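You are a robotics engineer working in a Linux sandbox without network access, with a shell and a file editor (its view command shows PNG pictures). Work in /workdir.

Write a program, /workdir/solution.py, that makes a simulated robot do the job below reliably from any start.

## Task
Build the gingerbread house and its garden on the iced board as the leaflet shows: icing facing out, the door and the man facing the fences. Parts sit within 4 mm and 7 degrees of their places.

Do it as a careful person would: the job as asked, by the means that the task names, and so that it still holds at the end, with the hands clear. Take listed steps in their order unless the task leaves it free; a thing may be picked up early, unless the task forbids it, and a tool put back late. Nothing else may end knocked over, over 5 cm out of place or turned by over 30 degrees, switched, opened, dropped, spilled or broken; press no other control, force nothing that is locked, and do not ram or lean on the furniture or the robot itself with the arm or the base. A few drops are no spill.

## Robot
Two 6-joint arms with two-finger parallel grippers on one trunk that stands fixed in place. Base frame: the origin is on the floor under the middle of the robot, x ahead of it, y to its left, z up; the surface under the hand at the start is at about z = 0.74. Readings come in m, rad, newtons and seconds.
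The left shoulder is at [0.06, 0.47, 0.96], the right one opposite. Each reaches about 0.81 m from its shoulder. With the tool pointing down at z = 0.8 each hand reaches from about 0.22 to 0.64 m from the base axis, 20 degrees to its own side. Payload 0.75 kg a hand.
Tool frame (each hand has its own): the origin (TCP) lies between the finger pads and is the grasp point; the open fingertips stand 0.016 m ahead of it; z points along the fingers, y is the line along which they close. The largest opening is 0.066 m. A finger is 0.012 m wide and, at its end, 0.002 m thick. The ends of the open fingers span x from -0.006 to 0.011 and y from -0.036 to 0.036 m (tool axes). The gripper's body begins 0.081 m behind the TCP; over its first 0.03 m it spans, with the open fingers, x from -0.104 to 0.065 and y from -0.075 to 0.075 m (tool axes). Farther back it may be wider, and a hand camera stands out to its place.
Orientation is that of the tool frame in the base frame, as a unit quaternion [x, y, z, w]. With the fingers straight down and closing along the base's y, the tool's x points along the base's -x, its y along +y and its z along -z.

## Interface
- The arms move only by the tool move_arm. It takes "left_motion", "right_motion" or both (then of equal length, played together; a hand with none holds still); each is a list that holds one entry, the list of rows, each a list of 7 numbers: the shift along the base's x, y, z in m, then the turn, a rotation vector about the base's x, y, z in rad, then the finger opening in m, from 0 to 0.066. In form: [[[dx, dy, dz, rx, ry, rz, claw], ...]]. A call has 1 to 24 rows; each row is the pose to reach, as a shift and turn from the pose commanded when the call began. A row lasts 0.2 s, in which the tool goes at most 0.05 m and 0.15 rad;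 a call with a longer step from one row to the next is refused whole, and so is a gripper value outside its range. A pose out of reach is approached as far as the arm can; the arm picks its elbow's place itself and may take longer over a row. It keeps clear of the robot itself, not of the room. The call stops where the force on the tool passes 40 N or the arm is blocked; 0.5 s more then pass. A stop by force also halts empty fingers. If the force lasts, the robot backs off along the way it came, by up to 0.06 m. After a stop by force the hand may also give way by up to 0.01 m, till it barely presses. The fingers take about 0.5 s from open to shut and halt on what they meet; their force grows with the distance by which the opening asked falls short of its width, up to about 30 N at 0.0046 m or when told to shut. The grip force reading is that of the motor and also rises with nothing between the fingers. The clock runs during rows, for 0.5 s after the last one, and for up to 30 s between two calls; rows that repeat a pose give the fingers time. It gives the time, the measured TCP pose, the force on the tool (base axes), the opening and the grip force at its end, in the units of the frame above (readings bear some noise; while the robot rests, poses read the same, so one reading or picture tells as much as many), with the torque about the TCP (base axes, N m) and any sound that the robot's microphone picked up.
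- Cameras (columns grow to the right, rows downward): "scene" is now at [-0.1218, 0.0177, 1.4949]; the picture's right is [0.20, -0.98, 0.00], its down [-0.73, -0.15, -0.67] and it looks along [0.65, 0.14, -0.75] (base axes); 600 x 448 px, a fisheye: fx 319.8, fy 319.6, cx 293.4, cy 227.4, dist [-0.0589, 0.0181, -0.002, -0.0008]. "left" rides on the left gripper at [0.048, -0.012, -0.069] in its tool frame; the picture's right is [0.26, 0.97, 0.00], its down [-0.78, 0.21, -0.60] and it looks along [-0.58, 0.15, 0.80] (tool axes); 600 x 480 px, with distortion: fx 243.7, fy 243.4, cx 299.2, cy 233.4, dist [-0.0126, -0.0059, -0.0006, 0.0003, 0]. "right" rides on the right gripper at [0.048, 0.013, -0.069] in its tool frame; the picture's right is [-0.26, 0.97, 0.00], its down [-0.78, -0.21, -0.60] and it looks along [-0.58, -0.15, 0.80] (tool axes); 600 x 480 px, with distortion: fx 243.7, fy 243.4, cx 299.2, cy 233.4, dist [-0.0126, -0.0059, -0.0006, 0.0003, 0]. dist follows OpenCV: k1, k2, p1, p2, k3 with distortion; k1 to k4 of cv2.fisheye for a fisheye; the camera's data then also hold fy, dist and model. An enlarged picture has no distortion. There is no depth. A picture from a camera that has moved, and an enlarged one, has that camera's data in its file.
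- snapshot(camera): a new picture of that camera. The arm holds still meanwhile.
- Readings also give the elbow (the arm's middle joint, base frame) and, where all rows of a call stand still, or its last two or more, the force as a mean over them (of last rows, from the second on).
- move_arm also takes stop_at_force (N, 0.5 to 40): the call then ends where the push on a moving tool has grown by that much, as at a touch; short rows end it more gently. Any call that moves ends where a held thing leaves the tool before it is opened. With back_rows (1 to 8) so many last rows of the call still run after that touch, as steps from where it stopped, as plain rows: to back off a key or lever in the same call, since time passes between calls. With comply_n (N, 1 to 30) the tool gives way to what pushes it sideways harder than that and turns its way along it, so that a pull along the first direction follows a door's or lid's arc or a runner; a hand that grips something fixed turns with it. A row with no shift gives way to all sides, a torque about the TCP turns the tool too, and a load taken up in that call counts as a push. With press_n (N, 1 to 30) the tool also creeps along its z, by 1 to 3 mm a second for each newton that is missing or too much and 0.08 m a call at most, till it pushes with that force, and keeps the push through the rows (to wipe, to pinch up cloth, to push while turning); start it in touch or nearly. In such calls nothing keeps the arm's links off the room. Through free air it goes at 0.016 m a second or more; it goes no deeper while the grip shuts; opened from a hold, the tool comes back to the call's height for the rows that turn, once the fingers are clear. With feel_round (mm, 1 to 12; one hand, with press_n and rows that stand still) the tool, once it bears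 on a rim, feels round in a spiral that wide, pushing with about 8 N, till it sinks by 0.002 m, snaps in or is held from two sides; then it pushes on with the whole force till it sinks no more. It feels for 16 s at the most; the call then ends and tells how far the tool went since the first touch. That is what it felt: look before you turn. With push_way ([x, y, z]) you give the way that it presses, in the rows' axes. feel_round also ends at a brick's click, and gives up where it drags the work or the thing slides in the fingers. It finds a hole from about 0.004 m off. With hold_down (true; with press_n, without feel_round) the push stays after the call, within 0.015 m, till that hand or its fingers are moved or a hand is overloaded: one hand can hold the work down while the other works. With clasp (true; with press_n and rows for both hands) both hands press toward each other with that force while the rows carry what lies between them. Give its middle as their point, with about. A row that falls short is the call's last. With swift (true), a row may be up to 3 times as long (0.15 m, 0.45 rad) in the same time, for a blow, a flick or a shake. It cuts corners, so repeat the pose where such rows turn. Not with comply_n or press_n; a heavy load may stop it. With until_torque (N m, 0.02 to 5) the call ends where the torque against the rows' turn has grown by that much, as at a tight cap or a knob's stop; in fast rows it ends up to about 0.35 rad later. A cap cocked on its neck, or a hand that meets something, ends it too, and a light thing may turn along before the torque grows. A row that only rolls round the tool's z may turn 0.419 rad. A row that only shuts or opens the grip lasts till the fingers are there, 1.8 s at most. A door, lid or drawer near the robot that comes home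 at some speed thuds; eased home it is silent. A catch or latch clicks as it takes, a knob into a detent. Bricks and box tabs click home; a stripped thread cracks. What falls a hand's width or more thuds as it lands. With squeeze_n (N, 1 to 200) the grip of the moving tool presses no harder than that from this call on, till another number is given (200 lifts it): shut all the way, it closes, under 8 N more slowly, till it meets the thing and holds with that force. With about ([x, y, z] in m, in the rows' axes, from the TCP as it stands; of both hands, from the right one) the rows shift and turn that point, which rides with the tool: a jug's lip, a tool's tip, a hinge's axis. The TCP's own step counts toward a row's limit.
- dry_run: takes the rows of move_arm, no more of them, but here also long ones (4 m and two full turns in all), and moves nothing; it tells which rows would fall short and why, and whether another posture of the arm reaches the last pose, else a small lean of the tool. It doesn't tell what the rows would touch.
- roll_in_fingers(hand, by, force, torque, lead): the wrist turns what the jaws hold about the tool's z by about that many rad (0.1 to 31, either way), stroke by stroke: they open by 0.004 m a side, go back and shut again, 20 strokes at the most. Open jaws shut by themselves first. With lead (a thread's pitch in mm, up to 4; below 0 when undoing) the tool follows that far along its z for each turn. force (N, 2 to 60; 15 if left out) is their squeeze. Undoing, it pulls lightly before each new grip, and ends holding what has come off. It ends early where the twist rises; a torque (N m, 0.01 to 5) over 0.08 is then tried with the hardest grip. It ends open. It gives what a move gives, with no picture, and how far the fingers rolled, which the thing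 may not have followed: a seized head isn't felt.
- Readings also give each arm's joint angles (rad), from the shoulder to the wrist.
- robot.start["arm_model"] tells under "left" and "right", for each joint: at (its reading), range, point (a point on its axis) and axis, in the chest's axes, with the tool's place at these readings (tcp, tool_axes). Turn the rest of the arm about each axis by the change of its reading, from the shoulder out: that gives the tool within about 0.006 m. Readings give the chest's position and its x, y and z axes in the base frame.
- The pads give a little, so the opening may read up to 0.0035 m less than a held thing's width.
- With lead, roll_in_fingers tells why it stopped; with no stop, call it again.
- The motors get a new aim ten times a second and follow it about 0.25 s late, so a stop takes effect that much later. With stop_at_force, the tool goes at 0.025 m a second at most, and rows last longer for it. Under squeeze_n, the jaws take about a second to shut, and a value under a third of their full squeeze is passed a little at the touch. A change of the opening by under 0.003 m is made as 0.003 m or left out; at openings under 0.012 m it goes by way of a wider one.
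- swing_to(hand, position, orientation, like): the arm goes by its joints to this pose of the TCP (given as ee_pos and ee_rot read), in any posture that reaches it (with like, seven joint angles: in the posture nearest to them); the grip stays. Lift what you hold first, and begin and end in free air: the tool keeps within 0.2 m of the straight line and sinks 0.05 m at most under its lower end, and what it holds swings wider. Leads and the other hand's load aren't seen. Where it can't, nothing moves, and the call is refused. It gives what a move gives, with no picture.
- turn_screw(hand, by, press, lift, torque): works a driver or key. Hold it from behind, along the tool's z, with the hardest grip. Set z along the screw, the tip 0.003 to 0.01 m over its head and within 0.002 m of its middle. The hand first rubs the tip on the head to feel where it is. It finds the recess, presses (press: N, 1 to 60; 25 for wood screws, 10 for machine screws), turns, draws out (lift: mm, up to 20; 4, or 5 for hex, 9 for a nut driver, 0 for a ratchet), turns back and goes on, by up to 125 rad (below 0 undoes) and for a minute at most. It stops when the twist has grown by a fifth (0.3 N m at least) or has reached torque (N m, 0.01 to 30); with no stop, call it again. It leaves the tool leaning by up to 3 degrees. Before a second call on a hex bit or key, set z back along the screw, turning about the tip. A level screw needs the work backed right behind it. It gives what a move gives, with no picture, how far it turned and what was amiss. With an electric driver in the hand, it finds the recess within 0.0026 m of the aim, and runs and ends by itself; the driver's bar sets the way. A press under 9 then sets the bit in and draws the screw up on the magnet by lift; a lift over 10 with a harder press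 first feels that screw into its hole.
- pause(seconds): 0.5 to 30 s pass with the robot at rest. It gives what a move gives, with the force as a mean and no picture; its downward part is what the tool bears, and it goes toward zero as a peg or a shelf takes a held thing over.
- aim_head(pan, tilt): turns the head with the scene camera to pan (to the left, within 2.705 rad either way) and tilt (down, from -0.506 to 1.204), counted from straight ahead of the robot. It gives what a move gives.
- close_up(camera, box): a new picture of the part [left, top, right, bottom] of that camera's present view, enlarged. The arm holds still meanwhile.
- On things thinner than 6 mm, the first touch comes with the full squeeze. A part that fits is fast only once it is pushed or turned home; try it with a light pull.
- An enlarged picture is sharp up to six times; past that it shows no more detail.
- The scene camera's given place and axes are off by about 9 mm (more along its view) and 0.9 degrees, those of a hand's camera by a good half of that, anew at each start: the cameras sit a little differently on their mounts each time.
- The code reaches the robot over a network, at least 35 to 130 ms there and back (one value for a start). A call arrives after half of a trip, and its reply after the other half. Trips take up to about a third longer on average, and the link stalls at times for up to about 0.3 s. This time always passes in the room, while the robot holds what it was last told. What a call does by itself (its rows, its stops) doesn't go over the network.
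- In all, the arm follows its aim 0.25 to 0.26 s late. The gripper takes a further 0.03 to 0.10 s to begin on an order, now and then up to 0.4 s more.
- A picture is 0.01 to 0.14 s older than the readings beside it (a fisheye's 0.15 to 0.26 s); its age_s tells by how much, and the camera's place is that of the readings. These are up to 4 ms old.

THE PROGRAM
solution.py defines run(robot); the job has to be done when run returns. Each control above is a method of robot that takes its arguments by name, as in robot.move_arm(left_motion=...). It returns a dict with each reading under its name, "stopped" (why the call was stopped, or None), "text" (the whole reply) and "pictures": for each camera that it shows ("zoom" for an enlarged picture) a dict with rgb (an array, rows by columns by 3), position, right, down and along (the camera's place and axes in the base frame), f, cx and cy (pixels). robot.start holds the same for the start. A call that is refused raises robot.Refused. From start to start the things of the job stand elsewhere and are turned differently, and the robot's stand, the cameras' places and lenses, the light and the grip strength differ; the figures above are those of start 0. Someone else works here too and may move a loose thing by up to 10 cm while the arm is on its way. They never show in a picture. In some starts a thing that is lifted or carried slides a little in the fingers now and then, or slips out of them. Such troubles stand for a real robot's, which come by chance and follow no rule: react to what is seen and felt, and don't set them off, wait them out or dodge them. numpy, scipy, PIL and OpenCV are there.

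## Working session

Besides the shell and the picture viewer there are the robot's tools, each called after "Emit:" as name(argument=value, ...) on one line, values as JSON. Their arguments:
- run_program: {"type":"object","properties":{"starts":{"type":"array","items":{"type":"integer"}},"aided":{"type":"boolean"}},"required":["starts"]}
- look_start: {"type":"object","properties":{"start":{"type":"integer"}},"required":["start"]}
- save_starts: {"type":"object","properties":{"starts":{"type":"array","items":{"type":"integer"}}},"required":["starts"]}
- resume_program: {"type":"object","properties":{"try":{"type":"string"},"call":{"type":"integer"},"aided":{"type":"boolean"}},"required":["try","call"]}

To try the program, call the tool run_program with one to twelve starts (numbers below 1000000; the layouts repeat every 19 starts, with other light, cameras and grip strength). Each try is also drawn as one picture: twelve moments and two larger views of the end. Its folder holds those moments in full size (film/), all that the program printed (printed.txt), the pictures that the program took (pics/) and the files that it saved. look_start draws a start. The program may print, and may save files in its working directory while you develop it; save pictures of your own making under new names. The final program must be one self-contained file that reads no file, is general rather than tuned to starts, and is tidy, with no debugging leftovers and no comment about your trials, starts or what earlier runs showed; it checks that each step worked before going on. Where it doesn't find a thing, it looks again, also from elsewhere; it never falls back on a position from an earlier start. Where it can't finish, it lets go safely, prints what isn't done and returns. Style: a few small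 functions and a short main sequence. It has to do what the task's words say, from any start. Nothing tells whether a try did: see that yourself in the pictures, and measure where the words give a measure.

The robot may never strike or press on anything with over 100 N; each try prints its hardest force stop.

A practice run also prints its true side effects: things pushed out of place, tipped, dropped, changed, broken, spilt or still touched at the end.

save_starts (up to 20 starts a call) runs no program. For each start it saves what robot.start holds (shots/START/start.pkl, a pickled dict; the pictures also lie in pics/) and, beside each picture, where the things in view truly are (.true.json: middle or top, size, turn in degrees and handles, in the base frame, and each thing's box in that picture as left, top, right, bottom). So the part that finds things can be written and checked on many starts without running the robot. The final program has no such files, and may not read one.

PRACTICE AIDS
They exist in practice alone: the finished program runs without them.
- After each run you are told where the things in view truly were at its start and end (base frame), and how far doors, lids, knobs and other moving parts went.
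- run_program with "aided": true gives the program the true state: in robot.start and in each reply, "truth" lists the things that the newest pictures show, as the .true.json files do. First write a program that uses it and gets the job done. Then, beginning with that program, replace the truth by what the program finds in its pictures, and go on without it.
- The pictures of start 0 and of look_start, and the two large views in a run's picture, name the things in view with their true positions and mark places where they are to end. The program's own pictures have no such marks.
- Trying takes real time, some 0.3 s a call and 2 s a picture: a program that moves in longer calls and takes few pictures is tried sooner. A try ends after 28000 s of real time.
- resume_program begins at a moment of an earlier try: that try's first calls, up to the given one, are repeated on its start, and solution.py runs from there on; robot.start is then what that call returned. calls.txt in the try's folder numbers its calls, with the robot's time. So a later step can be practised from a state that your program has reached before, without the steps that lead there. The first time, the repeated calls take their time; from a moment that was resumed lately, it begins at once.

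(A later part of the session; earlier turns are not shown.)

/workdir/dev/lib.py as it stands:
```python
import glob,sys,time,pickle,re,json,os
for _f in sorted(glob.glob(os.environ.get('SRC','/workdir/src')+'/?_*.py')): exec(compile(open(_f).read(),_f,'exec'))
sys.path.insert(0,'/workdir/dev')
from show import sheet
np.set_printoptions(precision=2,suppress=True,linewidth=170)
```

```bash
cd /workdir && cat src/g_skills.py
```

```text
# ---------------------------------------------------------------- getting to know the table and the arms

def take_view(world, arm, points, merit, but=None):
    """Brings a hand's camera to where it sees most of these points, from a direction of high merit. Tells whether it did."""
    spot = points.mean(0)
    views = np.vstack([viewpoints(world, arm, spot, distance, 0.06, (25, 42, 60, 78)) for distance in (0.23, 0.31, 0.42)])
    eyes = (arm.true_chain(views)[-1] @ arm.camera.local)[:, :3, 3]
    solids = world.obstacles(but, arms=[arm.other])
    shown = np.mean([render(solids, point, eyes - point)[0] > 1 for point in points], 0)
    worth = shown * merit(unit(eyes - spot)) - 0.5 * norm(eyes - spot) - 0.05 * strain(views)
    arm.claw = WIDE
    return (shown > 0.2).any() and attempt(travel, world, arm, views[worth.argmax()])


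def peer_at(world, spot, earlier=(), but=None):
    """Brings the camera of an empty hand over a spot, seeing it otherwise than the earlier views; returns that camera, or None."""
    def merit(sights):
        return np.min([norm(np.cross(sights, unit(view.T[:3, 3] - spot))) for view in earlier] or [0], 0) + sights[:, 2]

    for arm in sorted(world.arms, key=lambda arm: norm(arm.shoulder[:3, 3] - spot)):
        if arm.load is None:
            park(world, arm.other)
            if take_view(world, arm, spot + apply(SPINS[::4], [(0.02, 0, 0.005)])[:, 0], merit, but):
                return arm.camera


def wide_views(world, spot):
    """Views of the table: from the head, from above a spot, and from above all the rest."""
    park(world, *world.arms)
    yield overview(world)
    spots = table_spots(world.table, 0.24)
    for spot in np.array([(*spot[:2], TABLE), *spots[np.argsort(norm(spots - spot))]]) + 0.02 * Z:
        if camera := peer_at(world, spot):
            yield world.picture(camera, spot[None], 0.25)


def locate(world, part, spot):
    """Finds how a part lies near a spot, from the head and from close by. Tells whether it is there."""
    park(world, *world.arms)
    searches, camera, poses = [], world.scene, []
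    while camera and len(searches) < 4:
        searches.append(Search(world.picture(camera, spot[None], 1.8 * part.kind.core.radius), [(part.kind.look, HERE)], 3))
        if len(searches) > 1:
            poses = likely_poses(searches, part.kind, spot)
            if not poses or sum(search.covers(poses[0][None])[0] > 0.07 for search in searches) > 1:
                break
            spot = apply(poses[0], part.kind.core.centre)
        camera = peer_at(world, spot, [search.view for search in searches])
    views = [search.view for search in searches]
    support, T = max([(0, None), *((support_for(views, part, T), T) for T in poses)], key=lambda item: item[0])
    if support > 0:
        put_loose(part, T)
        part.known = any([measure(world, view, part) for view in (views[-1], views[0])])
    return part.known


def rest_on_things(world, part):
    """Lifts a part that was found out of what it lies on. In or near a place, it goes with the board."""
    if any(place.kind is part.kind and offset(world, part, place) < 3 for place in itertools.chain(*STEPS)):
        lay(part, world.board, inv(world.board.T) @ part.T, 1)
    else:
        poses = np.array([at(z=rise) @ part.T for rise in range(6)])
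        part.local = poses[clearance(part.kind.core, poses, world.obstacles(part), MM).clip(max=0.5 * MM).argmax()]


def still_there(world, thing):
    """Checks from the head, else from close by, that a thing is about where it was. What is hidden counts as there."""
    if look(world, world.scene, thing)[0]:
        return True
    camera = peer_at(world, middle_of(thing), but=thing)
    if camera is None or look(world, camera, thing)[0] is not False:
        return True
    support = thing.parent
    return bool(support) and try_poses(world, world.picture(camera, corners(thing), 0.03), thing, [thing.local],
                                       lambda part, local: lay(part, support, local, 4))


def find(world, thing):
    """Looks for a thing where it was, then all over the table, then from elsewhere."""
    park(world, *world.arms)
    fixed = thing.kind.steady or thing.parent in (world.board, *world.stands) and attempt(find, world, thing.parent)
    if thing.known and fixed and still_there(world, thing):
        return
    thing.known = False
    for view in wide_views(world, middle_of(thing)):
        if thing.kind.steady:
            if seek(world, view, thing):
                return
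        elif any(locate(world, thing, spot) for spot in itertools.islice(Search(view, [(thing.kind.look, HERE)], 2).blobs(), 3)):
            return rest_on_things(world, thing)
    raise Trouble(f'can\'t find the {thing.kind.name}')


def calibrate(world, arm):
    """Finds how an arm's camera is mounted and how its joints read, from its fingers and the board."""
    arm.claw, tried, good = WIDE, [], 0
    while good < 4:
        views = viewpoints(world, arm, world.board.T[:3, 3], 0.27 if good else 0.35, 0.04 if good else 0.07)
        if len(tried) == 10 or not len(views):
            raise Trouble(f'the {arm.name} camera doesn\'t make out the board')
        novelty = norm(views[:, None] - tried).min(1) if tried else -np.arange(len(views))
        tried.append(views[np.argmax(novelty if good or not tried else novelty > 0.7)])
        travel(world, arm, tried[-1])
        measure(world, world.picture(arm.camera, apply(arm.hand.T, fingers(WIDE).corners)), arm.hand)
        if look(world, arm.camera, world.board)[0]:
            good += 1
        else:
            find(world, world.board)
    park(world, arm)


def get_ready(world):
    """Seeks the steady things from the head, gets to know both arms, and then finds the loose parts."""
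    park(world, *sorted(world.arms, key=lambda arm: -arm.side * arm.T[1, 3]))
    world.robot.aim_head(pan=0.0, tilt=0.87)
    world.scene.put(None, camera_pose(world.robot.snapshot(camera='scene')['pictures']['scene']), spread((8, 8, 12), 0.9))
    wide = overview(world)
    for tries, thing in itertools.product((3, 5), (world.leaflet, world.board, *world.stands)):
        if not thing.known:
            seek(world, wide, thing, tries)
    for thing in world.board, world.leaflet, *world.stands[:2]:
        if not thing.known:
            find(world, thing)
    for arm in world.arms:
        calibrate(world, arm)
    for part in world.loose:
        attempt(find, world, part)


# ---------------------------------------------------------------- handling a part

def sight(world, arm, part):
    """Measures a part and what bears it with a hand's camera, else with the head's."""
    for camera in arm.camera, world.scene:
        seen = look(world, camera, *filter(None, (part.parent, part)))
        if seen[-1]:
            return
        if seen[0] and part.parent in world.stands and part.kind is not CANDY:
            return
    raise Trouble(f'the {part.kind.name} isn\'t where it should be')


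def holds(arm, width):
    return max(0.6, width - 4.5) < arm.gap < width + 3


def in_hand(arm, local, doubt=1):
    """Notes how the load lies in the hand. It can slide and turn between the pads."""
    pivot, ball = inv(local) @ pads(arm.pinch), arm.load.kind in LOLLIES and arm.pinch.width > 20
    play = np.array((4, 6, 4) if ball else (1.2, 2, 1.2))
    arm.load.put(arm.hand, local, spread((doubt, 0.4, doubt), play * (1, doubt, 1), pivot), spread((3, 0.5, 3), 1.3 * play + (1, 3.4, 1), pivot))


def take(world, arm, part, G, grip):
    """Grips a part so that the hand lies at G on it. Tells whether it did, or found that this grip won't do."""
    grips = grips_of(part.kind)
    pinch, arm.claw, planned = grips.pinches[grip], grips.gaps[grip], part.T @ G
    arm.tried.append(planned)
    travel(world, arm, arm.solve(planned @ BACK))
    if abs(arm.gap - arm.claw) > 3:
        arm.grip(arm.claw)
    for back, within in (-25, (3, 2, 6, 3)), (0, (1.5, 1.2, 2.5, 2)):
        sight(world, arm, part)
        change = step_between(planned, part.T @ G)
        if norm(change[:3]) > 4 * MM or norm(change[3:]) > 5 * DEG:
            if not np.isfinite(grip_costs(world, part, way_out(world, part), arm, G[None], [arm.claw])[0, 0]):
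                arm.glide(planned @ BACK, 12)
                return False
        arm.settle(part.T @ G @ at(z=back), part.T @ G, within)
    arm.grip(0)
    if not holds(arm, pinch.width):
        raise Trouble(f'the fingers missed the {part.kind.name}')
    arm.load, arm.pinch = part, pinch
    in_hand(arm, inv(G))
    return True


def let_go(arm, last=None):
    """Opens the hand, moves it to a last pose at the part, and draws it back."""
    arm.grip(opening(arm.pinch))
    arm.load = None
    if last is not None:
        arm.glide(last, 3, True)
    arm.glide(arm.hand.T @ at(z=-20), 6)
    arm.glide(arm.hand.T @ at(z=-40), 14)


def check_load(world, arm, *more, around=()):
    """Measures these things and how the load lies in the hand, with both cameras. Tells of each whether it was seen."""
    if not holds(arm, arm.pinch.width):
        raise Trouble(f'the {arm.load.kind.name} has left the hand')
    return np.array([look(world, camera, *more, arm.load, around=around) for camera in (world.scene, arm.camera)], bool).any(0)


def examine(world, arm):
    """Shows the load to the head's camera to find how it lies in the hand, however far it has turned."""
    part, local, pivot = arm.load, arm.load.local, pads(arm.pinch)
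    spot = np.array([0.36, 0.14 * arm.side, 1.0])
    facing = pose(spot, axes(X, (world.scene.T[:3, 3] - spot) * (1 if local[1, 1] < 0 else -1))) @ turn(0, -40 * DEG)
    q = arm.solve(np.array([facing @ turn(0, a) @ turn(2, b) @ turn(1, np.arange(0, 360, 20) * DEG)
                            for a in np.array([0, 25, -25]) * DEG for b in np.array([0, 30, -30]) * DEG]).reshape(-1, 4, 4))
    q = q[strain(q) < 2]
    q = q[room_of(arm, q, arm.gap, world.obstacles(part), 0.04, part) > 0.03]
    for goal in q[np.argsort(strain(q) + 0.3 * np.abs(q - arm.q) @ LEVERS)][:9:4]:
        travel(world, arm, goal)
        if check_load(world, arm)[0]:
            return
        turned = pivot @ turn(1, np.arange(-90, 91, 15) * DEG) @ inv(pivot) @ local
        if try_poses(world, world.picture(world.scene, corners(part), 0.06), part, turned, lambda _, T: in_hand(arm, T, 6)):
            return
        in_hand(arm, local)


def pick_up(world, arm, part, G, grip):
    park(world, arm.other)
    if take(world, arm, part, G, grip):
        for T in way_out(world, part)[1:]:
            arm.glide(T @ G, 6, True)
        check_load(world, arm)


def hand_over(world, giver, part, q, G, grip):
    travel(world, giver, q)
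    if not check_load(world, giver)[0]:
        examine(world, giver)
        travel(world, giver, q)
    if take(world, giver.other, part, G, grip):
        let_go(giver)
        park(world, giver)
        check_load(world, giver.other)


def witness(world, arm, T):
    """Brings the idle hand's camera to watch the load, when that is at T, from the working hand's side. Returns the cameras gained."""
    points = apply(T, arm.load.kind.core.points[::len(arm.load.kind.core.points) // 12])
    done = take_view(world, arm.other, points, lambda sights: 0.3 + np.abs(sights @ arm.hand.T[:3, 1]).clip(max=0.7), arm.load)
    return [arm.other.camera] if done else []


def insert(world, arm, place, S):
    """Brings the load from the start of a place's way to its end. A foot is worked into its slot with a little sway,
    since it sticks on the chamfer. Where that fails, it goes back the way it came."""
    def hand(T):
        return footing(world, place) @ T @ S @ inv(part.local)

    def measure_all():
        around = [apply(frame, part.kind.core.corners)]
        if not any([look(world, camera, world.board, *bearers(world, place), part, around=around)[-1] for camera in cameras]):
            raise Trouble(f'the {part.kind.name} has shifted in the hand')

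    def push(share, pace, sway):
        """Pushes on to this share of the way from its end; returns how many mm the part is still from the end."""
        arm.glide(hand(blend(end, entry, share)), pace, True, sway * MM * frame[:3, :2].T)
        measure_all()
        error = twist_of(inv(frame) @ part.T @ inv(footing(world, place) @ end @ S) @ frame)
        if norm(error[:2]) > 4 * MM or norm(error[3:]) > 4.5 * DEG or not holds(arm, arm.pinch.width):
            raise Trouble(f'the {part.kind.name} goes askew')
        return error[2] / MM

    part, (end, entry) = arm.load, place.way[:2]
    frame = footing(world, place) @ pose(end[:3, 3], axes(entry[:3, 3] - end[:3, 3], Y))
    slotted = part.kind not in (ROOF, CANDY) and end[2, 2] > 0.9
    cameras = [*witness(world, arm, footing(world, place) @ entry @ S), world.scene, arm.camera]
    try:
        for k in range(len(place.way) - 2, 0, -1):
            if k in (1, len(place.way) - 2):
                arm.settle(hand(place.way[k]), frame, (3, 3, 5, 3))
                measure_all()
                arm.settle(hand(place.way[k]), frame, (1.3, 0.5 if part.kind is ROOF else 1.3, 3, 1.5), 4)
            else:
                arm.glide(hand(place.way[k]), 3, True)
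        if not (any(push(0.3, 0.7 if slotted else 3, 1.3 * slotted) < 8 for _ in range(3)) and push(-0.1, 3, 0) < 4.5):
            raise Trouble(f'the {part.kind.name} doesn\'t go in')
    except Trouble:
        for T in place.way[k:]:
            arm.glide(hand(T), 5, True)
        in_hand(arm, part.local, 2)
        raise


def put_down(world, arm, part, place, S):
    """Brings a part into a place, and lets go."""
    def hover():
        travel(world, arm, arm.solve(footing(world, place) @ place.way[-1] @ S @ inv(part.local)))
        around = [apply(world.board.T @ place.local, part.kind.core.corners)]
        return check_load(world, arm, world.board, *bearers(world, place), around=around)

    park(world, arm.other)
    seen = hover()
    if not seen[0]:
        find(world, world.board)
    if not seen[-1]:
        examine(world, arm)
    if not np.isfinite(held_costs(world, arm, [place])[0, np.abs(part.kind.turns - S).sum((1, 2)).argmin()]):
        return
    if not (seen[0] and seen[-1]):
        hover()
    arm.tried.append(footing(world, place) @ place.way[0] @ S @ inv(part.local))
    insert(world, arm, place, S)
    seat = footing(world, place) @ place.local
    last = None if place.lean is HERE else seat @ place.lean @ S @ inv(part.local)
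    lay(part, world.board, inv(world.board.T) @ seat @ S, 0.7)
    let_go(arm, last)
    sight(world, arm, part)


# ---------------------------------------------------------------- choosing what to do next

def misfit(world, part, place):
    """How far a part is from a place, where 1 is the most that will do."""
    if not part.known or part.kind is not place.kind or world.holder(part):
        return np.inf
    return offset(world, part, place)


def offset(world, part, place):
    seat = world.board.T @ place.local
    return max(norm(apply(seat, part.kind.core.centre) - middle_of(part)) / (3.3 * MM), angle_between(part.kind, seat, part.T) / (6 * DEG))


def way_out(world, part):
    """The poses through which a part is lifted from where it lies."""
    for place in itertools.chain(*STEPS):
        if place.kind is part.kind and offset(world, part, place) < 3:
            return world.board.T @ place.way @ inv(world.board.T @ place.local) @ part.T
    return straight(part.kind, part.T, 14).way


def held_costs(world, arm, places):
    """What it costs to put the load down as it is held, at each of these places (rows) in each of its turns."""
    grip = inv(arm.load.local)[None], [opening(arm.pinch)]
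    return np.array([grip_costs(world, arm.load, footing(world, place) @ place.way, arm, *grip)[:, 0] + place.cost for place in places])


def plan_pick(world, part, value):
    grips = grips_of(part.kind)
    costs = np.array([grip_costs(world, part, way_out(world, part), arm, grips.poses, grips.gaps) for arm in world.arms])
    total = costs + value[:, None]
    if np.isfinite(total.min()):
        arm, turned, grip = np.unravel_index(total.argmin(), total.shape)
        return pick_up, world.arms[arm], part, part.kind.turns[turned] @ grips.poses[grip], grip


def plan_put(world, arm, places, limit):
    costs = held_costs(world, arm, places)
    where, turned = np.unravel_index(costs.argmin(), costs.shape)
    return (put_down, arm, arm.load, places[where], arm.load.kind.turns[turned]) if costs.min() < limit else None


def plan_carry(world, arm, places, value):
    part, grips, limit = arm.load, grips_of(arm.load.kind), held_costs(world, arm, places).min()
    handed = value[world.arms.index(arm.other)] + swap_costs(part.kind.turns @ inv(part.local), grips.poses).min(0)
    for grip in np.argsort(handed)[:25]:
        if handed[grip] < limit and (found := meeting(world, part, arm, grip)):
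            return hand_over, arm, part, *found, grip
    return plan_put(world, arm, places, np.inf)


def plan(world, part, place):
    """The next step (a function and its arguments) that brings a part nearer to its place, or None."""
    arm, goals, stops = world.holder(part), list(leanings(place)), []
    if arm and (step := plan_put(world, arm, goals, 2 * HAND_OVER)):
        return step
    for more in free_places(world, part):
        value, stops = costs_to_go(world, part, goals, stops + more)
        if step := plan_carry(world, arm, goals + stops, value) if arm else plan_pick(world, part, value):
            return step


def attempt(job, world, *arguments):
    """Does a job; tells whether it went without trouble."""
    try:
        job(world, *arguments)
        return True
    except (Trouble, world.robot.Refused) as error:
        print(error)
        return False


def recover(world, part):
    """Draws the empty hands back, and looks for the part if no hand holds it. If it fell, it may have hit others."""
    fell = False
    for arm in world.arms:
        if arm.load and not holds(arm, arm.pinch.width):
            put_loose(arm.load, arm.load.T)
            arm.load.known, arm.load, fell = False, None, True
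    for arm in world.arms:
        if arm.load is None and np.abs(arm.q - arm.home).max() > 0.1:
            arm.grip(max(arm.claw, min(WIDE, arm.gap + 12), 20))
            park(world, arm)
    if not world.holder(part):
        find(world, part)
    if fell:
        inspect(world)


def fill(world, place):
    """Brings a part that isn't in a place of its own to this one. A part that no grip gets there is left for later."""
    def spare(part):
        return part.kind is place.kind and all(misfit(world, part, other) > 1 for other in itertools.chain(*STEPS))

    part = min(filter(spare, world.things), key=lambda part: norm(part.T[:3, 3] - (world.board.T @ place.local)[:3, 3]))
    sure, stuck = part in world.present(), 0
    for arm in world.arms:
        arm.tried.clear()
    for _ in range(20):
        if not sure and not attempt(recover, world, part):
            stuck += 1
        elif misfit(world, part, place) <= 1:
            return
        elif step := plan(world, part, place):
            sure = attempt(step[0], world, *step[1:])
        else:
            print(f'no grip gets the {part.kind.name} to its place')
            sure, stuck = False, stuck + 1
        if stuck > 1:
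            return clear_hands(world)
    raise Trouble(f'the {part.kind.name} doesn\'t get to its place')


def open_places(world, steps):
    return [place for place in itertools.chain(*steps) if all(misfit(world, part, place) > 1 for part in world.things)]


def inspect(world):
    """Checks from the head that all parts on the board are still as they were put."""
    find(world, world.board)
    for part in world.carried_by(world.board):
        if look(world, world.scene, part)[0] is False:
            attempt(find, world, part)


def clear_hands(world):
    """Lays down what a hand still holds, and draws both back."""
    for arm, _ in itertools.product(world.arms, range(3)):
        if arm.load and (step := plan_put(world, arm, list(itertools.chain(*free_places(world, arm.load))), np.inf)):
            attempt(put_down, world, *step[1:])
    park(world, *world.arms)


def build(world):
    """Takes the leaflet's steps in their order; each begins when those before it are seen to be done."""
    get_ready(world)
    for done in range(1, len(STEPS) + 1):
        for _ in range(4):
            for place in open_places(world, STEPS[:done]):
                fill(world, place)
            inspect(world)
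            if not open_places(world, STEPS[:done]):
                break
        else:
            raise Trouble(f'step {done} of the leaflet can\'t be finished')


def run(robot):
    world = World(robot)
    attempt(build, world)
    attempt(clear_hands, world)
    missing = [place.kind.name for place in open_places(world, STEPS)]
    print('Not done: ' + ', '.join(missing) if missing else 'All parts are in their places.')
```

```bash
cd /workdir && cat dev/mock.py && cat dev/wrap.py dev/keep.py dev/x4.py dev/build.py && cat dev/t30.py dev/t31.py
```

```text
exec(open('/workdir/dev/lib.py').read())
def layouts():
    L={}
    for line in open('/workdir/lay.txt'):
        if line.startswith('START'): cur=L.setdefault(int(line.split()[1]),[]); continue
        m=re.match(r'\s+([a-z ]+?)\s+(\[.*?\]) (\[.*?\]) (\S+) (\S+) ',line)
        cur.append((m[1],np.array(eval(m[2])),float(m[4]),float(m[5])))
    return L
LAY=layouts()
class R:
    class Refused(Exception): pass
def mock_world(k):
    r=R(); r.start=pickle.load(open(f'/workdir/shots/{k}/start.pkl','rb'))
    w=World(r); w.scene.put(None,at(-120,0,1490),0)
    for s in w.stands: s.known=False
    roofs=[t for t in w.loose if t.kind is ROOF]
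    for name,c,yaw,tilt in LAY[k]:
        flat=pose([*c[:2],TABLE])@at(yaw=yaw)
        if name=='iced board':
            w.board.put(None,flat,0); w.leaflet.put(None,flat@at(0,220),0)
            w.table=Solid([(box(c[0]/MM-200,c[0]/MM+520,c[1]/MM-650,c[1]/MM+650,715,740),CLOTH)])
        if name=='wall stand': w.stands[0].put(None,flat,0)
        if name=='gingerbread door gable' and not w.stands[0].known: w.stands[0].put(None,flat@at(0,-35),0)
        if name=='gingerbread man' and not w.stands[1].known: w.stands[1].put(None,flat,0)
        if name=='trimmings stand': w.stands[1].put(None,flat,0)
        if name=='candy stick': w.stands[2].put(None,flat,0)
        if name=='gingerbread roof': roofs.pop().put(None,flat,0)
        if 'lollipop' in name:
            t=next(t for t in w.loose if t.kind.name==name)
            t.put(None,pose(c)@at(yaw=yaw)@turn(0,tilt*DEG)@pose(-t.kind.core.centre),0)
    for a in w.arms: a.q=a.home.copy(); a.correct(0)
    return w
ROWS=[0]
def _drive(self,path,wait,touching=False):
    ROWS[0]+=len(path)+wait+2.5
    self.q=np.array(path[-1]); self.correct(0)
def _grip(self,gap):
    ROWS[0]+=7; self.claw=gap; self.gap=gap if gap else self._w
Arm.drive=_drive; Arm.grip=_grip
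LOOKS=[0]
def look(w,c,*a,**k): LOOKS[0]+=1; return [True]*len(a)
def find(w,t):
    if not t.known: raise SystemExit
    park(w,*w.arms)
    if t.parent is None and not t.kind.steady and not peer_at(w,middle_of(t)): print('NOPEER',end=' ')
_take=take
def take(w,arm,part,G,grip):
    arm._w=grips_of(part.kind).pinches[grip].width; arm.gap=grips_of(part.kind).gaps[grip]
    return _take(w,arm,part,G,grip)
_plan=plan
def describe(step):
    if not step: return 'NOGRIP'
    f,arm,part=step[:3]; s=f'{f.__name__[:4]}:{arm.name[0]}'
    if f.__name__ in('pick_up','hand_over'):
        p=grips_of(part.kind).pinches[step[-1]]; G=step[-2]; s+=f'({p.point[0]:.0f},{p.point[2]:.0f},w{p.width:.0f})'
    else: s+=('%.0f'%(np.arccos(step[3].lean[2,2])/DEG) if any(step[3].local is p.local for p in itertools.chain(*STEPS)) else 'YARD' if step[3].local is YARD.local else 'TABLE')+f'(z{(w.board.T@step[3].local@step[4]@inv(part.local))[2,2]:.1f})'
    return s
def plan(w,part,place):
    t=time.time(); step=_plan(w,part,place); print(describe(step)+(f'[{time.time()-t:.0f}s]' if time.time()-t>3 else ''),end=' ',flush=True); return step
_route=route
def route(w,arm,goal):
    t=time.time()
    try: r=_route(w,arm,goal)
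    except Trouble:
        obs=w.obstacles(arm.load,arms=[arm.other]); print('ROUTEFAIL',arm.q,goal,room_of(arm,np.array([arm.q,goal]),arm.gap if arm.load else max(arm.gap,arm.claw),obs,0.03,arm.load)/MM,arm.other.q); raise SystemExit
    if time.time()-t>1.5 or len(r)>3: print('{route %d %.0fs}'%(len(r),time.time()-t),end=' ')
    return r
if __name__=='__main__':
  for k in map(int,sys.argv[1:]):
    w=mock_world(k); t0=time.time(); ROWS[0]=LOOKS[0]=0
    print('== layout',k,'unknown:',[t.kind.name for t in w.things if not t.known])
    for place in itertools.chain(*STEPS):
        if not any(t.known and t.kind is place.kind and all(misfit(w,t,o)>1 for o in itertools.chain(*STEPS)) for t in w.things): continue
        print(place.kind.name[:6].upper(),end=' ')
        try: fill(w,place)
        except Trouble as e: print('FAILED',e); break
    print('  time %.0f s, sim %.0f s, looks %d'%(time.time()-t0,ROWS[0]*0.2,LOOKS[0]))
_G=dict(calls=[],meas=[],cks={},notes=[],n=0,truth=None,t=0)
def _say(*a): print('[%d]'%_G['n'],*a); _G['notes'].append((_G['n'],' '.join(map(str,a))))
class _Robot:
    def __init__(s,r): s.r=r; s.start=r.start; s.Refused=r.Refused
    def __getattr__(s,name):
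        def call(**kw):
            _G['n']+=1
            try: o=getattr(s.r,name)(**kw)
            except s.Refused as e: _G['calls'].append((_G['n'],name,kw,dict(refused=str(e)))); raise
            _G['truth']=o.get('truth',_G['truth']); _G['t']=o.get('time',_G['t'])
            _G['calls'].append((_G['n'],name,kw,{k:({c:{a:b for a,b in p.items() if a!='rgb'} for c,p in v.items()} if k=='pictures' else v) for k,v in o.items()}))
            return o
        return call
def _name(t): return t.kind.name if t.kind else 'fingers'
_picture=World.picture
def _pic(w,*a,**k):
    v=_picture(w,*a,**k); v.n=_G['n']; return v
World.picture=_pic
_measure=measure
def measure(w,view,thing,*a,**k):
    before=_dumps((w,view.__class__,{x:y for x,y in view.__dict__.items() if x not in('blurred','solids')},thing,a,k)) if _G.get('full',1) else None
    _G['fits']=[]; t0=time.process_time(); T0=thing.T.copy()
    r=_measure(w,view,thing,*a,**k)
    _G['meas'].append(dict(n=view.n,name=_name(thing),cam=view.camera.name,r=r,fits=list(_G['fits']),before=before,T0=T0,T=thing.T.copy(),camT=view.camera.T.copy(),
        board=w.board.T.copy(),truth=_G['truth'],cpu=time.process_time()-t0,held=bool(w.holder(thing))))
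    return r
_fit=fit
def fit(*a,**k):
    m=_fit(*a,**k); _G.setdefault('fits',[]).append((m.share,m.count,m.twist)); return m
def _ck(w,tag): _G['cks'][_G['n']]=(tag,_dumps(w))
_plan=plan
def plan(w,part,place):
    _ck(w,'plan '+part.kind.name); step=_plan(w,part,place)
    if step: _G['notes'].append((_G['n'],'%s %s %s'%(step[0].__name__,step[1].name,part.kind.name)))
    return step
_get_ready=get_ready
def get_ready(w):
    _G['w']=w
    if not _G.get('resumed'): _get_ready(w); _ck(w,'ready')
_World=World
_run=run
def _main(robot): _run(robot)
def _resume(run_dir,n):
    _G.update(resumed=pickle.load(open(f'/workdir/runs/{run_dir}/log.pkl','rb'))['cks'][n][1],n=n) if isinstance(run_dir,str) else _G.update(resumed=base64.b64decode(run_dir),n=n)
def World(robot):
    return _loads(_G['resumed'],robot) if _G.get('resumed') else _World(robot)
_print=print
def print(*a):
    _print(*((('[%d]'%_G['n'],) if not str(a[0]).startswith('[') else ())+a))
    if not str(a[0]).startswith('['):
        _G['notes'].append((_G['n'],'!! '+' '.join(map(str,a)))); _G['total']=_G.get('total',0)+1
        if _G['total']>_G.get('maxtotal',9): raise KeyboardInterrupt
def run(robot):
    t0=time.time(); np.set_printoptions(precision=2,suppress=True,linewidth=200)
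    _G['start']={k:v for k,v in robot.start.items() if k!='pictures'}
    try: _main(_Robot(robot))
    except KeyboardInterrupt: _print('too many troubles')
    except BaseException: _print(traceback.format_exc()[-1500:])
    w=_G.pop('w',None)
    if w: _ck(w,'end')
    _print('calls %d sim %.0f s real %.0f s cpu %.0f s'%(_G['n'],_G['t'],time.time()-t0,time.process_time()))
    pickle.dump(_G,open('log.pkl','wb'))
import pickle, time, traceback, io, zlib, base64
_KINDS={k.name:k for k in (BOARD,LEAFLET,DOOR,WINDOW,SIDE,TREE,MAN,FENCE,ROOF,CANDY,RED_LOLLY,YELLOW_LOLLY,*STANDS)}
_REG={**{('K',n):k for n,k in _KINDS.items()},**{('L',n):k.look for n,k in _KINDS.items()},**{('C',n):k.core for n,k in _KINDS.items()},
      ('S','G'):GROUND,('S','T'):TRUNK,('S','F'):FOREARM,('S','U'):UPPER_ARM}
_IDS={id(v):k for k,v in _REG.items()}
_CLS={c.__name__:c for c in (World,Frame,Arm,Belief,Solid,View,Pinch,Place,Match)}
class _P(pickle.Pickler):
    def persistent_id(s,o):
        if type(o).__name__=='_Robot': return ('R',)
        if isinstance(o,type) and _CLS.get(o.__name__) is o: return ('T',o.__name__)
        if isinstance(o,np.ndarray) and o.ndim==3 and o.shape[2]==3 and o.size>100000: return ('I',o.shape)
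        return _IDS.get(id(o))
    def reducer_override(s,o):
        if _CLS.get(type(o).__name__) is type(o):
            if isinstance(o,tuple): return tuple.__new__,(type(o),tuple(o))
            return object.__new__,(type(o),),o.__dict__
        return NotImplemented
def _dumps(o):
    b=io.BytesIO(); _P(b).dump(o); return zlib.compress(b.getvalue(),1)
def _loads(b,robot=None):
    class U(pickle.Unpickler):
        def persistent_load(s,k):
            return robot if k[0]=='R' else _CLS[k[1]] if k[0]=='T' else np.zeros(k[1],np.uint8) if k[0]=='I' else _REG[k]
    return U(io.BytesIO(zlib.decompress(b))).load()
_KEYS={0: [0.498, -0.078, 0.517, 0.196, 0.535, -0.372], 1: [0.462, -0.042, 0.476, 0.222, 0.466, -0.322], 2: [0.427, -0.148, 0.452, 0.111, 0.432, -0.42], 3: [0.462, -0.042, 0.463, 0.22, 0.476, -0.33], 4: [0.462, 0.028, 0.475, 0.266, 0.499, -0.266], 5: [0.462, 0.028, 0.483, 0.265, 0.49, -0.265], 6: [0.462, 0.028, 0.466, 0.284, 0.467, -0.244], 7: [0.498, -0.007, 0.503, 0.243, 0.553, -0.303], 8: [0.392, 0.028, 0.419, 0.269, 0.404, -0.262], 9: [0.533, -0.042, 0.545, 0.22, 0.559, -0.328], 10: [0.462, -0.113, 0.476, 0.16, 0.491, -0.415], 11: [0.462, 0.028, 0.476, 0.289, 0.486, -0.252], 12: [0.392, -0.113, 0.414, 0.138, 0.397, -0.385], 13: [0.427, -0.007, 0.436, 0.23, 0.466, -0.289], 14: [0.462, -0.113, 0.481, 0.161, 0.468, -0.385], 15: [0.427, -0.078, 0.432, 0.172, 0.497, -0.385], 16: [0.392, 0.028, 0.409, 0.287, 0.387, -0.266], 17: [0.462, 0.028, 0.481, 0.279, 0.453, -0.267], 18: [0.392, 0.028, 0.421, 0.287, 0.4, -0.248]}
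class _Skip(BaseException): pass
_print2=print
def print(*a):
    _print2(*a)
    if not str(a[0]).startswith('['):
        _G['tr']=_G.get('tr',0)+1
        if _G['tr']>_G.get('maxtr',3): raise _Skip()
def _main(robot):
    w=World(robot); get_ready(w); P=list(itertools.chain(*STEPS))
    key=min(_KEYS,key=lambda k:norm(np.array(_KEYS[k])-np.concatenate([t.T[:2,3] for t in (w.board,*w.stands[:2])]))); fails=0
    _say('layout',key,'unknown',[t.kind.name for t in w.things if not t.known])
    for i in _JOBS[key]:
        _G['tr']=0
        try: fill(w,P[i]); _say('DONE',i,'%.2f'%min(misfit(w,p,P[i]) for p in w.things),'t=%.0f'%_G['t'])
        except (_Skip,Trouble) as e:
            _say('SKIP',i,P[i].kind.name,e); fails+=1; _G['tr']=0
            if i<7 or fails>1: return
            clear_hands(w)
    _G['tr']=0; inspect(w); _say('misfits',[round(float(min(misfit(w,p,P[i]) for p in w.things)),2) for i in _JOBS[key]])
import glob,sys
src=''.join(open(f).read() for f in sorted(glob.glob('/workdir/src/?_*.py')))
extra=''.join('\n\n'+open('/workdir/dev/'+f).read() for f in sys.argv[1:] if f.endswith('.py'))
extra+=''.join('\n'+f for f in sys.argv[1:] if not f.endswith('.py'))+'\n'
open('/workdir/solution.py','w').write(src+(extra if sys.argv[1:] else ''))
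print(len(src.splitlines()),'lines')
# lollipops in all directions, with the house and the trees in place
__name__='x'; exec(open('/workdir/dev/mock.py').read())
_w=witness
def witness(w,arm,spot):
    r=_w(w,arm,spot); print('W%.1f'%abs(unit(r[0].T[:3,3]-spot)@arm.hand.T[:3,1]) if r else 'W-',end=' '); return r
def print(*a,**k):
    if a and 'no grip' in str(a[0]): raise SystemExit
    __builtins__.print(*a,**k)
P=list(itertools.chain(*STEPS)); D=pickle.load(open('/workdir/dev/lolly.pkl','rb'))
for arg in sys.argv[1:]:
    k,idx,dirs=arg.split(':'); k=int(k); place=P[int(idx)]
    for d in dirs.split(','):
        w=mock_world(k)
        for p in P[:9]:
            t=next(t for t in w.things if t.kind is p.kind and t.parent is not w.board); t.put(w.board,p.local,0)
        t=next(t for t in w.loose if t.kind is place.kind); c=middle_of(t); tilt=np.arccos(t.T[2,2])
        d=D[k,t.kind.name] if d=='r' else float(d)
        t.put(None,pose(c)@at(yaw=d+90)@turn(0,tilt)@pose(-t.kind.core.centre),0)
        print('\n%d %s %.0f:'%(k,t.kind.name[:3],d),end=' ')
        try: fill(w,place)
        except SystemExit: print('NOGRIP',end='')
        except Trouble as e: print('FAILED',e,end='')
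__name__='x'; exec(open('/workdir/dev/mock.py').read())
P=list(itertools.chain(*STEPS)); D=pickle.load(open('/workdir/dev/lolly.pkl','rb'))
for arg in sys.argv[1:]:
    k,idx,d=arg.split(':'); k=int(k); place=P[int(idx)]; w=mock_world(k)
    for p in P[:9]:
        t=next(t for t in w.things if t.kind is p.kind and t.parent is not w.board); t.put(w.board,p.local,0)
    t=next(t for t in w.loose if t.kind is place.kind); c=middle_of(t); tilt=np.arccos(t.T[2,2]); d=D[k,t.kind.name] if d=='r' else float(d)
    t.put(None,pose(c)@at(yaw=d+90)@turn(0,tilt)@pose(-t.kind.core.centre),0); arm=w.arms[1]
    print(arg,'head',apply(t.T,[0,0,.0634])*1000,'tip',t.T[:3,3]*1000)
    g=grips_of(t.kind); H=(t.T@t.kind.turns[:,None]@g.poses).reshape(-1,4,4); gaps=np.tile(g.gaps,24); q=arm.solve(H)
    reach=np.isfinite(q).all(1); ok=np.isfinite(strain(q)); print(' reach',reach.sum(),'limits',ok.sum())
    i=np.flatnonzero(reach); rooms=np.concatenate([room_of(arm,q[j],gap,w.obstacles(t),0.01) for gap in np.unique(gaps) for j in [i[gaps[i]==gap]]])/MM; i=np.concatenate([i[gaps[i]==gap] for gap in np.unique(gaps)])
    for j,room in sorted(zip(i,rooms),key=lambda x:-x[1]-5*ok[x[0]])[:5]:
        worst=min((clearance(b,T[None],[o],0.02)[0]/MM,bi,oi) for bi,(b,T) in enumerate(arm.bodies(q[j],gaps[j])[:4]) for oi,o in enumerate(w.obstacles(t)))
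        qb=arm.solve(np.array([at(z=42)@H[j],H[j]@BACK]))
        print('  room %.1f'%room,'%.0f b%d o%d'%worst,g.pinches[j%len(g.gaps)].point[2],g.pinches[j%len(g.gaps)].width,'z',H[j,:3,2],'x',H[j,:3,0],'q',q[j],'up/back',strain(qb),room_of(arm,np.nan_to_num(qb),gaps[j],w.obstacles(t),0.02)/MM)
```

```bash
cd /workdir && cat dev/ana.py && ls dev runs && cat dev/t32.py
```

```text
exec(open('/workdir/dev/lib.py').read()); exec(open('/workdir/dev/keep.py').read())
def rundir(r):
    if os.path.isdir('/workdir/runs/'+r): return '/workdir/runs/'+r
    a,b=r.split(':'); return '/workdir/runs/%03d_start%s'%(int(a),b)
def load(r):
    G=pickle.load(open(rundir(r)+'/log.pkl','rb')); G['dir']=rundir(r); return G
def image(G,n):
    if 'files' not in G:
        fs=sorted((f for f in glob.glob(G['dir']+'/pics/*.png') if not os.path.basename(f).startswith('000')),key=lambda f:int(os.path.basename(f).split('_')[0]))
        ns=[c[0] for c in G['calls'] if c[3].get('pictures')]
        if len(ns)!=len(fs): print('picture count',len(ns),len(fs))
        G['files']=dict(zip(ns[::-1],fs[::-1]))
    return cv2.imread(G['files'][n])[...,::-1]
def restore(G,m):
    w,cls,d,thing,a,k=_loads(m['before']); v=object.__new__(View); v.__dict__.update(d); v.blurred={}
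    for f in w.belief.frames:
        if not hasattr(f,'leeway'): f.leeway=f.slack=f.slack+np.zeros((6,6))
    if not hasattr(v,'postures'): v.postures=[(a_,a_.q,a_.gap) for a_ in w.arms]; w.arms[1].other,w.arms[0].other=w.arms
    v.image=image(G,m['n']).astype(np.float32); w.stage(v); return w,v,thing,a,k
def overlay(v,things,im=None,reach=3):
    im=np.ascontiguousarray(v.image.astype(np.uint8)) if im is None else im
    for t in things:
        o=Outline(v,t,t.T,700)
        if len(o.points)==0: continue
        off,wt=o.edges(reach); ok=((np.abs(off)<1.3)&(wt>0.15)).any(1)
        for p,k in zip(o.pixels,ok): cv2.circle(im,(int(p[0]*16),int(p[1]*16)),14,(0,255,0) if k else (255,0,255),-1,cv2.LINE_AA,4)
    return im
def line(i,m):
    c=_KINDS[m['name']].core.centre if m['name'] in _KINDS else np.zeros(3)
    d=apply(inv(m['T0'])@m['T'],c)-c
    return '%d:n%d %s %s%s %s %s'%(i,m['n'],m['cam'][0],m['name'][:9],'*' if m['held'] else '',{True:'+',False:'NO',None:'none'}[m['r']],
        ' '.join('%.2f/%d'%f[:2] for f in m['fits']))+(' d%.1f,%.1f'%(norm(d)/MM,norm(twist_of(inv(m['T0'])@m['T'])[3:])/DEG) if m['r'] else '')
if __name__=='__main__':
    G=load(sys.argv[1]); cmd=sys.argv[2]
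    if cmd=='ls':
        lo,hi=(int(sys.argv[3]),int(sys.argv[4])) if len(sys.argv)>3 else (0,1e9)
        items=[(m['n'],0,line(i,m)) for i,m in enumerate(G['meas'])]+[(n,1,'\n#%d %s\n'%(n,t)) for n,t in G['notes']]
        print(re.sub(r'( \| )?\n( \| )?\n?','\n',' | '.join(t for n,_,t in sorted(items,key=lambda x:x[:2]) if lo<=n<=hi)))
    if cmd=='see':
        ims=[];lab=[]
        for i in sys.argv[5:]:
            m=G['meas'][int(i.rstrip('br'))]; w,v,t,a,k=restore(G,m)
            if i[-1] not in 'br':
                r=measure(w,v,t,*a,**k); w.stage(v)
            ims.append(overlay(v,[t]) if i[-1]!='r' else v.image.astype(np.uint8)); lab.append(line(int(i.rstrip('br')),m))
        sheet(ims,'/workdir/pics/m.png',int(sys.argv[3]),float(sys.argv[4]),lab)
class Replay:
    class Refused(Exception): pass
    class End(BaseException): pass
    def __init__(s,G,n=0):
        s.G=G; s.i=next((i for i,c in enumerate(G['calls']) if c[0]>n),0); s.n=n
        s.start=dict(G['start'],pictures={c:dict({k:np.array(v) if isinstance(v,list) else v for k,v in json.load(open(G['dir']+f'/pics/000_{c}.json')).items()},rgb=cv2.imread(G['dir']+f'/pics/000_{c}.png')[...,::-1]) for c in('scene','left','right') if os.path.exists(G['dir']+f'/pics/000_{c}.png')})
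    def __getattr__(s,name):
        def call(**kw):
            if s.i>=len(s.G['calls']) or s.G['calls'][s.i][1]!=name: raise Replay.End(name)
            s.n,_,s.kw,o=s.G['calls'][s.i]; s.i+=1
            if 'refused' in o: raise s.Refused(o['refused'])
            o=dict(o); o['pictures']={c:dict(p,rgb=image(s.G,s.n)) for c,p in o['pictures'].items()}; return o
        return call
TRUE={'door gable':'gingerbread door gable','window gable':'gingerbread window gable','side wall':'gingerbread side wall','roof':'gingerbread roof','man':'gingerbread man','tree':'biscuit tree','fence':'wafer fence'}
def truth_of(m,T):
    if m['name'] not in _KINDS: return None
    k=_KINDS[m['name']]; c=apply(T,k.core.centre); ts=[t for t in m['truth'] or () if t['name']==TRUE.get(m['name'],m['name'])]
    return min(ts,key=lambda t:norm(t['centre']-c)) if ts else None
def board_error(G):
    ms=[m for m in G['meas'] if m['name']=='iced board' and m['r'] and truth_of(m,m['T'])]
    return lambda n:(lambda m:m['T'][:3,3]-np.r_[truth_of(m,m['T'])['centre'][:2],TABLE])(min(ms,key=lambda m:abs(m['n']-n)))
if __name__=='__main__' and cmd=='tr':
    be=board_error(G); lo,hi=int(sys.argv[3]),int(sys.argv[4])
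    for i,m in enumerate(G['meas']):
        if lo<=m['n']<=hi and (sys.argv[5] in m['name']) and (t:=truth_of(m,m['T'])):
            c=_KINDS[m['name']].core.centre; f=lambda T:'%s y%.0f t%.0f'%(((apply(T,c)-t['centre']-be(m['n']))/MM).round(1),np.degrees(np.arctan2(T[1,0],T[0,0])),np.degrees(np.arccos(T[2,2])))
            print(line(i,m),'| before',f(m['T0']),'| after',f(m['T']),'| true',t['yaw'],t['tilt'])
if __name__=='__main__' and cmd=='tr2':
    be=board_error(G); lo,hi=int(sys.argv[3]),int(sys.argv[4]); items=[]
    for n,ms in itertools.groupby(enumerate(G['meas']),key=lambda x:x[1]['n']):
        ms=list(ms); i,m=ms[-1]
        if lo<=n<=hi:
            s='%d:n%d %s '%(i,n,m['cam'][0])+' '.join('%s%s%s%.1f/%d'%(x['name'][:2],'*'*x['held'],{True:'+',False:'NO',None:'_'}[x['r']],*x['fits'][-1][:2]) for _,x in ms)
            if t:=truth_of(m,m['T']):
                T=m['T']; e=(apply(T,_KINDS[m['name']].core.centre)-t['centre']-be(n))/MM
                s+=' e(%.1f %.1f %.1f) y%.0f/%.0f t%.0f/%.0f'%(*e,np.degrees(np.arctan2(T[1,0],T[0,0])),t['yaw'],np.degrees(np.arccos(T[2,2].clip(-1,1))),t['tilt'])
            items.append((n,0,s))
    items+=[(n,1,'#%d %s'%(n,t)) for n,t in G['notes'] if lo<=n<=hi]
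    print('\n'.join(t for _,_,t in sorted(items)))
dev:
ana.py
arm12.pkl
arm13.pkl
arm4.pkl
arm8.pkl
ba.py
base0.py
build.py
devlib.py
e1.py
e2.py
fing.pkl
keep.py
lib.py
lolly.pkl
mock.py
models0.py
p1_geo.py
p2_solid.py
p4_eye.py
rect.py
reg.py
reg2.py
show.py
t1.py
t10.py
t11.py
t12.py
t13.py
t14.py
t15.py
t16.py
t17.py
t18.py
t19.py
t2.py
t20.py
t21.py
t22.py
t23.py
t24.py
t25.py
t26.py
t27.py
t28.py
t29.py
t3.py
t30.py
t31.py
t32.py
t33.py
t34.py
t4.py
t5.py
t6.py
t7.py
t8.py
t9.py
wrap.py
x1.py
x2.py
x3.py
x4.py

runs:
002_start1
003_start0
004_start19
004_start20
004_start21
004_start22
004_start23
004_start24
004_start25
004_start26
004_start27
004_start28
004_start29
004_start30
005_start18
006_start12
006_start13
006_start4
006_start8
007_start0
007_start13
007_start8
007_start9
008_start12
008_start13
008_start8
009_start12
010_start12
010_start13
010_start15
010_start4
011_start31
011_start32
011_start33
011_start38
011_start42
011_start43
011_start46
011_start49
012_start34
012_start35
012_start36
012_start39
012_start40
012_start41
012_start44
012_start45
012_start47
012_start48
# pushes: true and believed offset of the part from its place at each look of an insertion
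import sys
__name__='x'
exec(open('/workdir/dev/ana.py').read())
P=list(itertools.chain(*STEPS))
pat=sys.argv[1]
for R in sys.argv[2:]:
    G=load(R); ms=G['meas']; tb=None
    notes=[(n,t) for n,t in G['notes']]
    for j,(n0,t) in enumerate(notes):
        if not t.startswith('put_down') or not re.search(pat,t): continue
        n1,t1=notes[j+1] if j+1<len(notes) else (1e9,'')
        held=[m for m in ms if n0<m['n']<=n1 and m['held']]
        groups=[]
        for m in held:
            if groups and m['n']==groups[-1][-1]['n']+1: groups[-1].append(m)
            else: groups.append([m])
        out=[]
        for g in groups[1:]:
            m=g[-1]; k=_KINDS[m['name']]
            tr=next((x for mm in g[::-1] if (x:=truth_of(mm,mm['T']))),None)
            b=next((x for mm in g[::-1] for x in mm['truth'] if x['name']=='iced board'),None)
            if not tr or not b: out.append('?'); continue
            B=pose([*b['centre'][:2],TABLE])@at(yaw=b['yaw'])
            p=min((p for p in P if p.kind is k),key=lambda p:norm(apply(B@p.local,k.core.centre)-tr['centre']))
            e=(apply(inv(B@p.local),tr['centre'])-k.core.centre)/MM
            eb=(apply(inv(m['board']@p.local)@m['T'],k.core.centre)-k.core.centre)/MM
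            if abs(e[2])<24: out.append('(%4.1f %4.1f %4.1f t%.0f|%4.1f %4.1f %4.1f)'%(*e,tr['tilt'],*eb))
        print(R[4:],n0,t[9:20],' '.join(out[-3:]),'FAIL' if t1.startswith('!!') else '')
```

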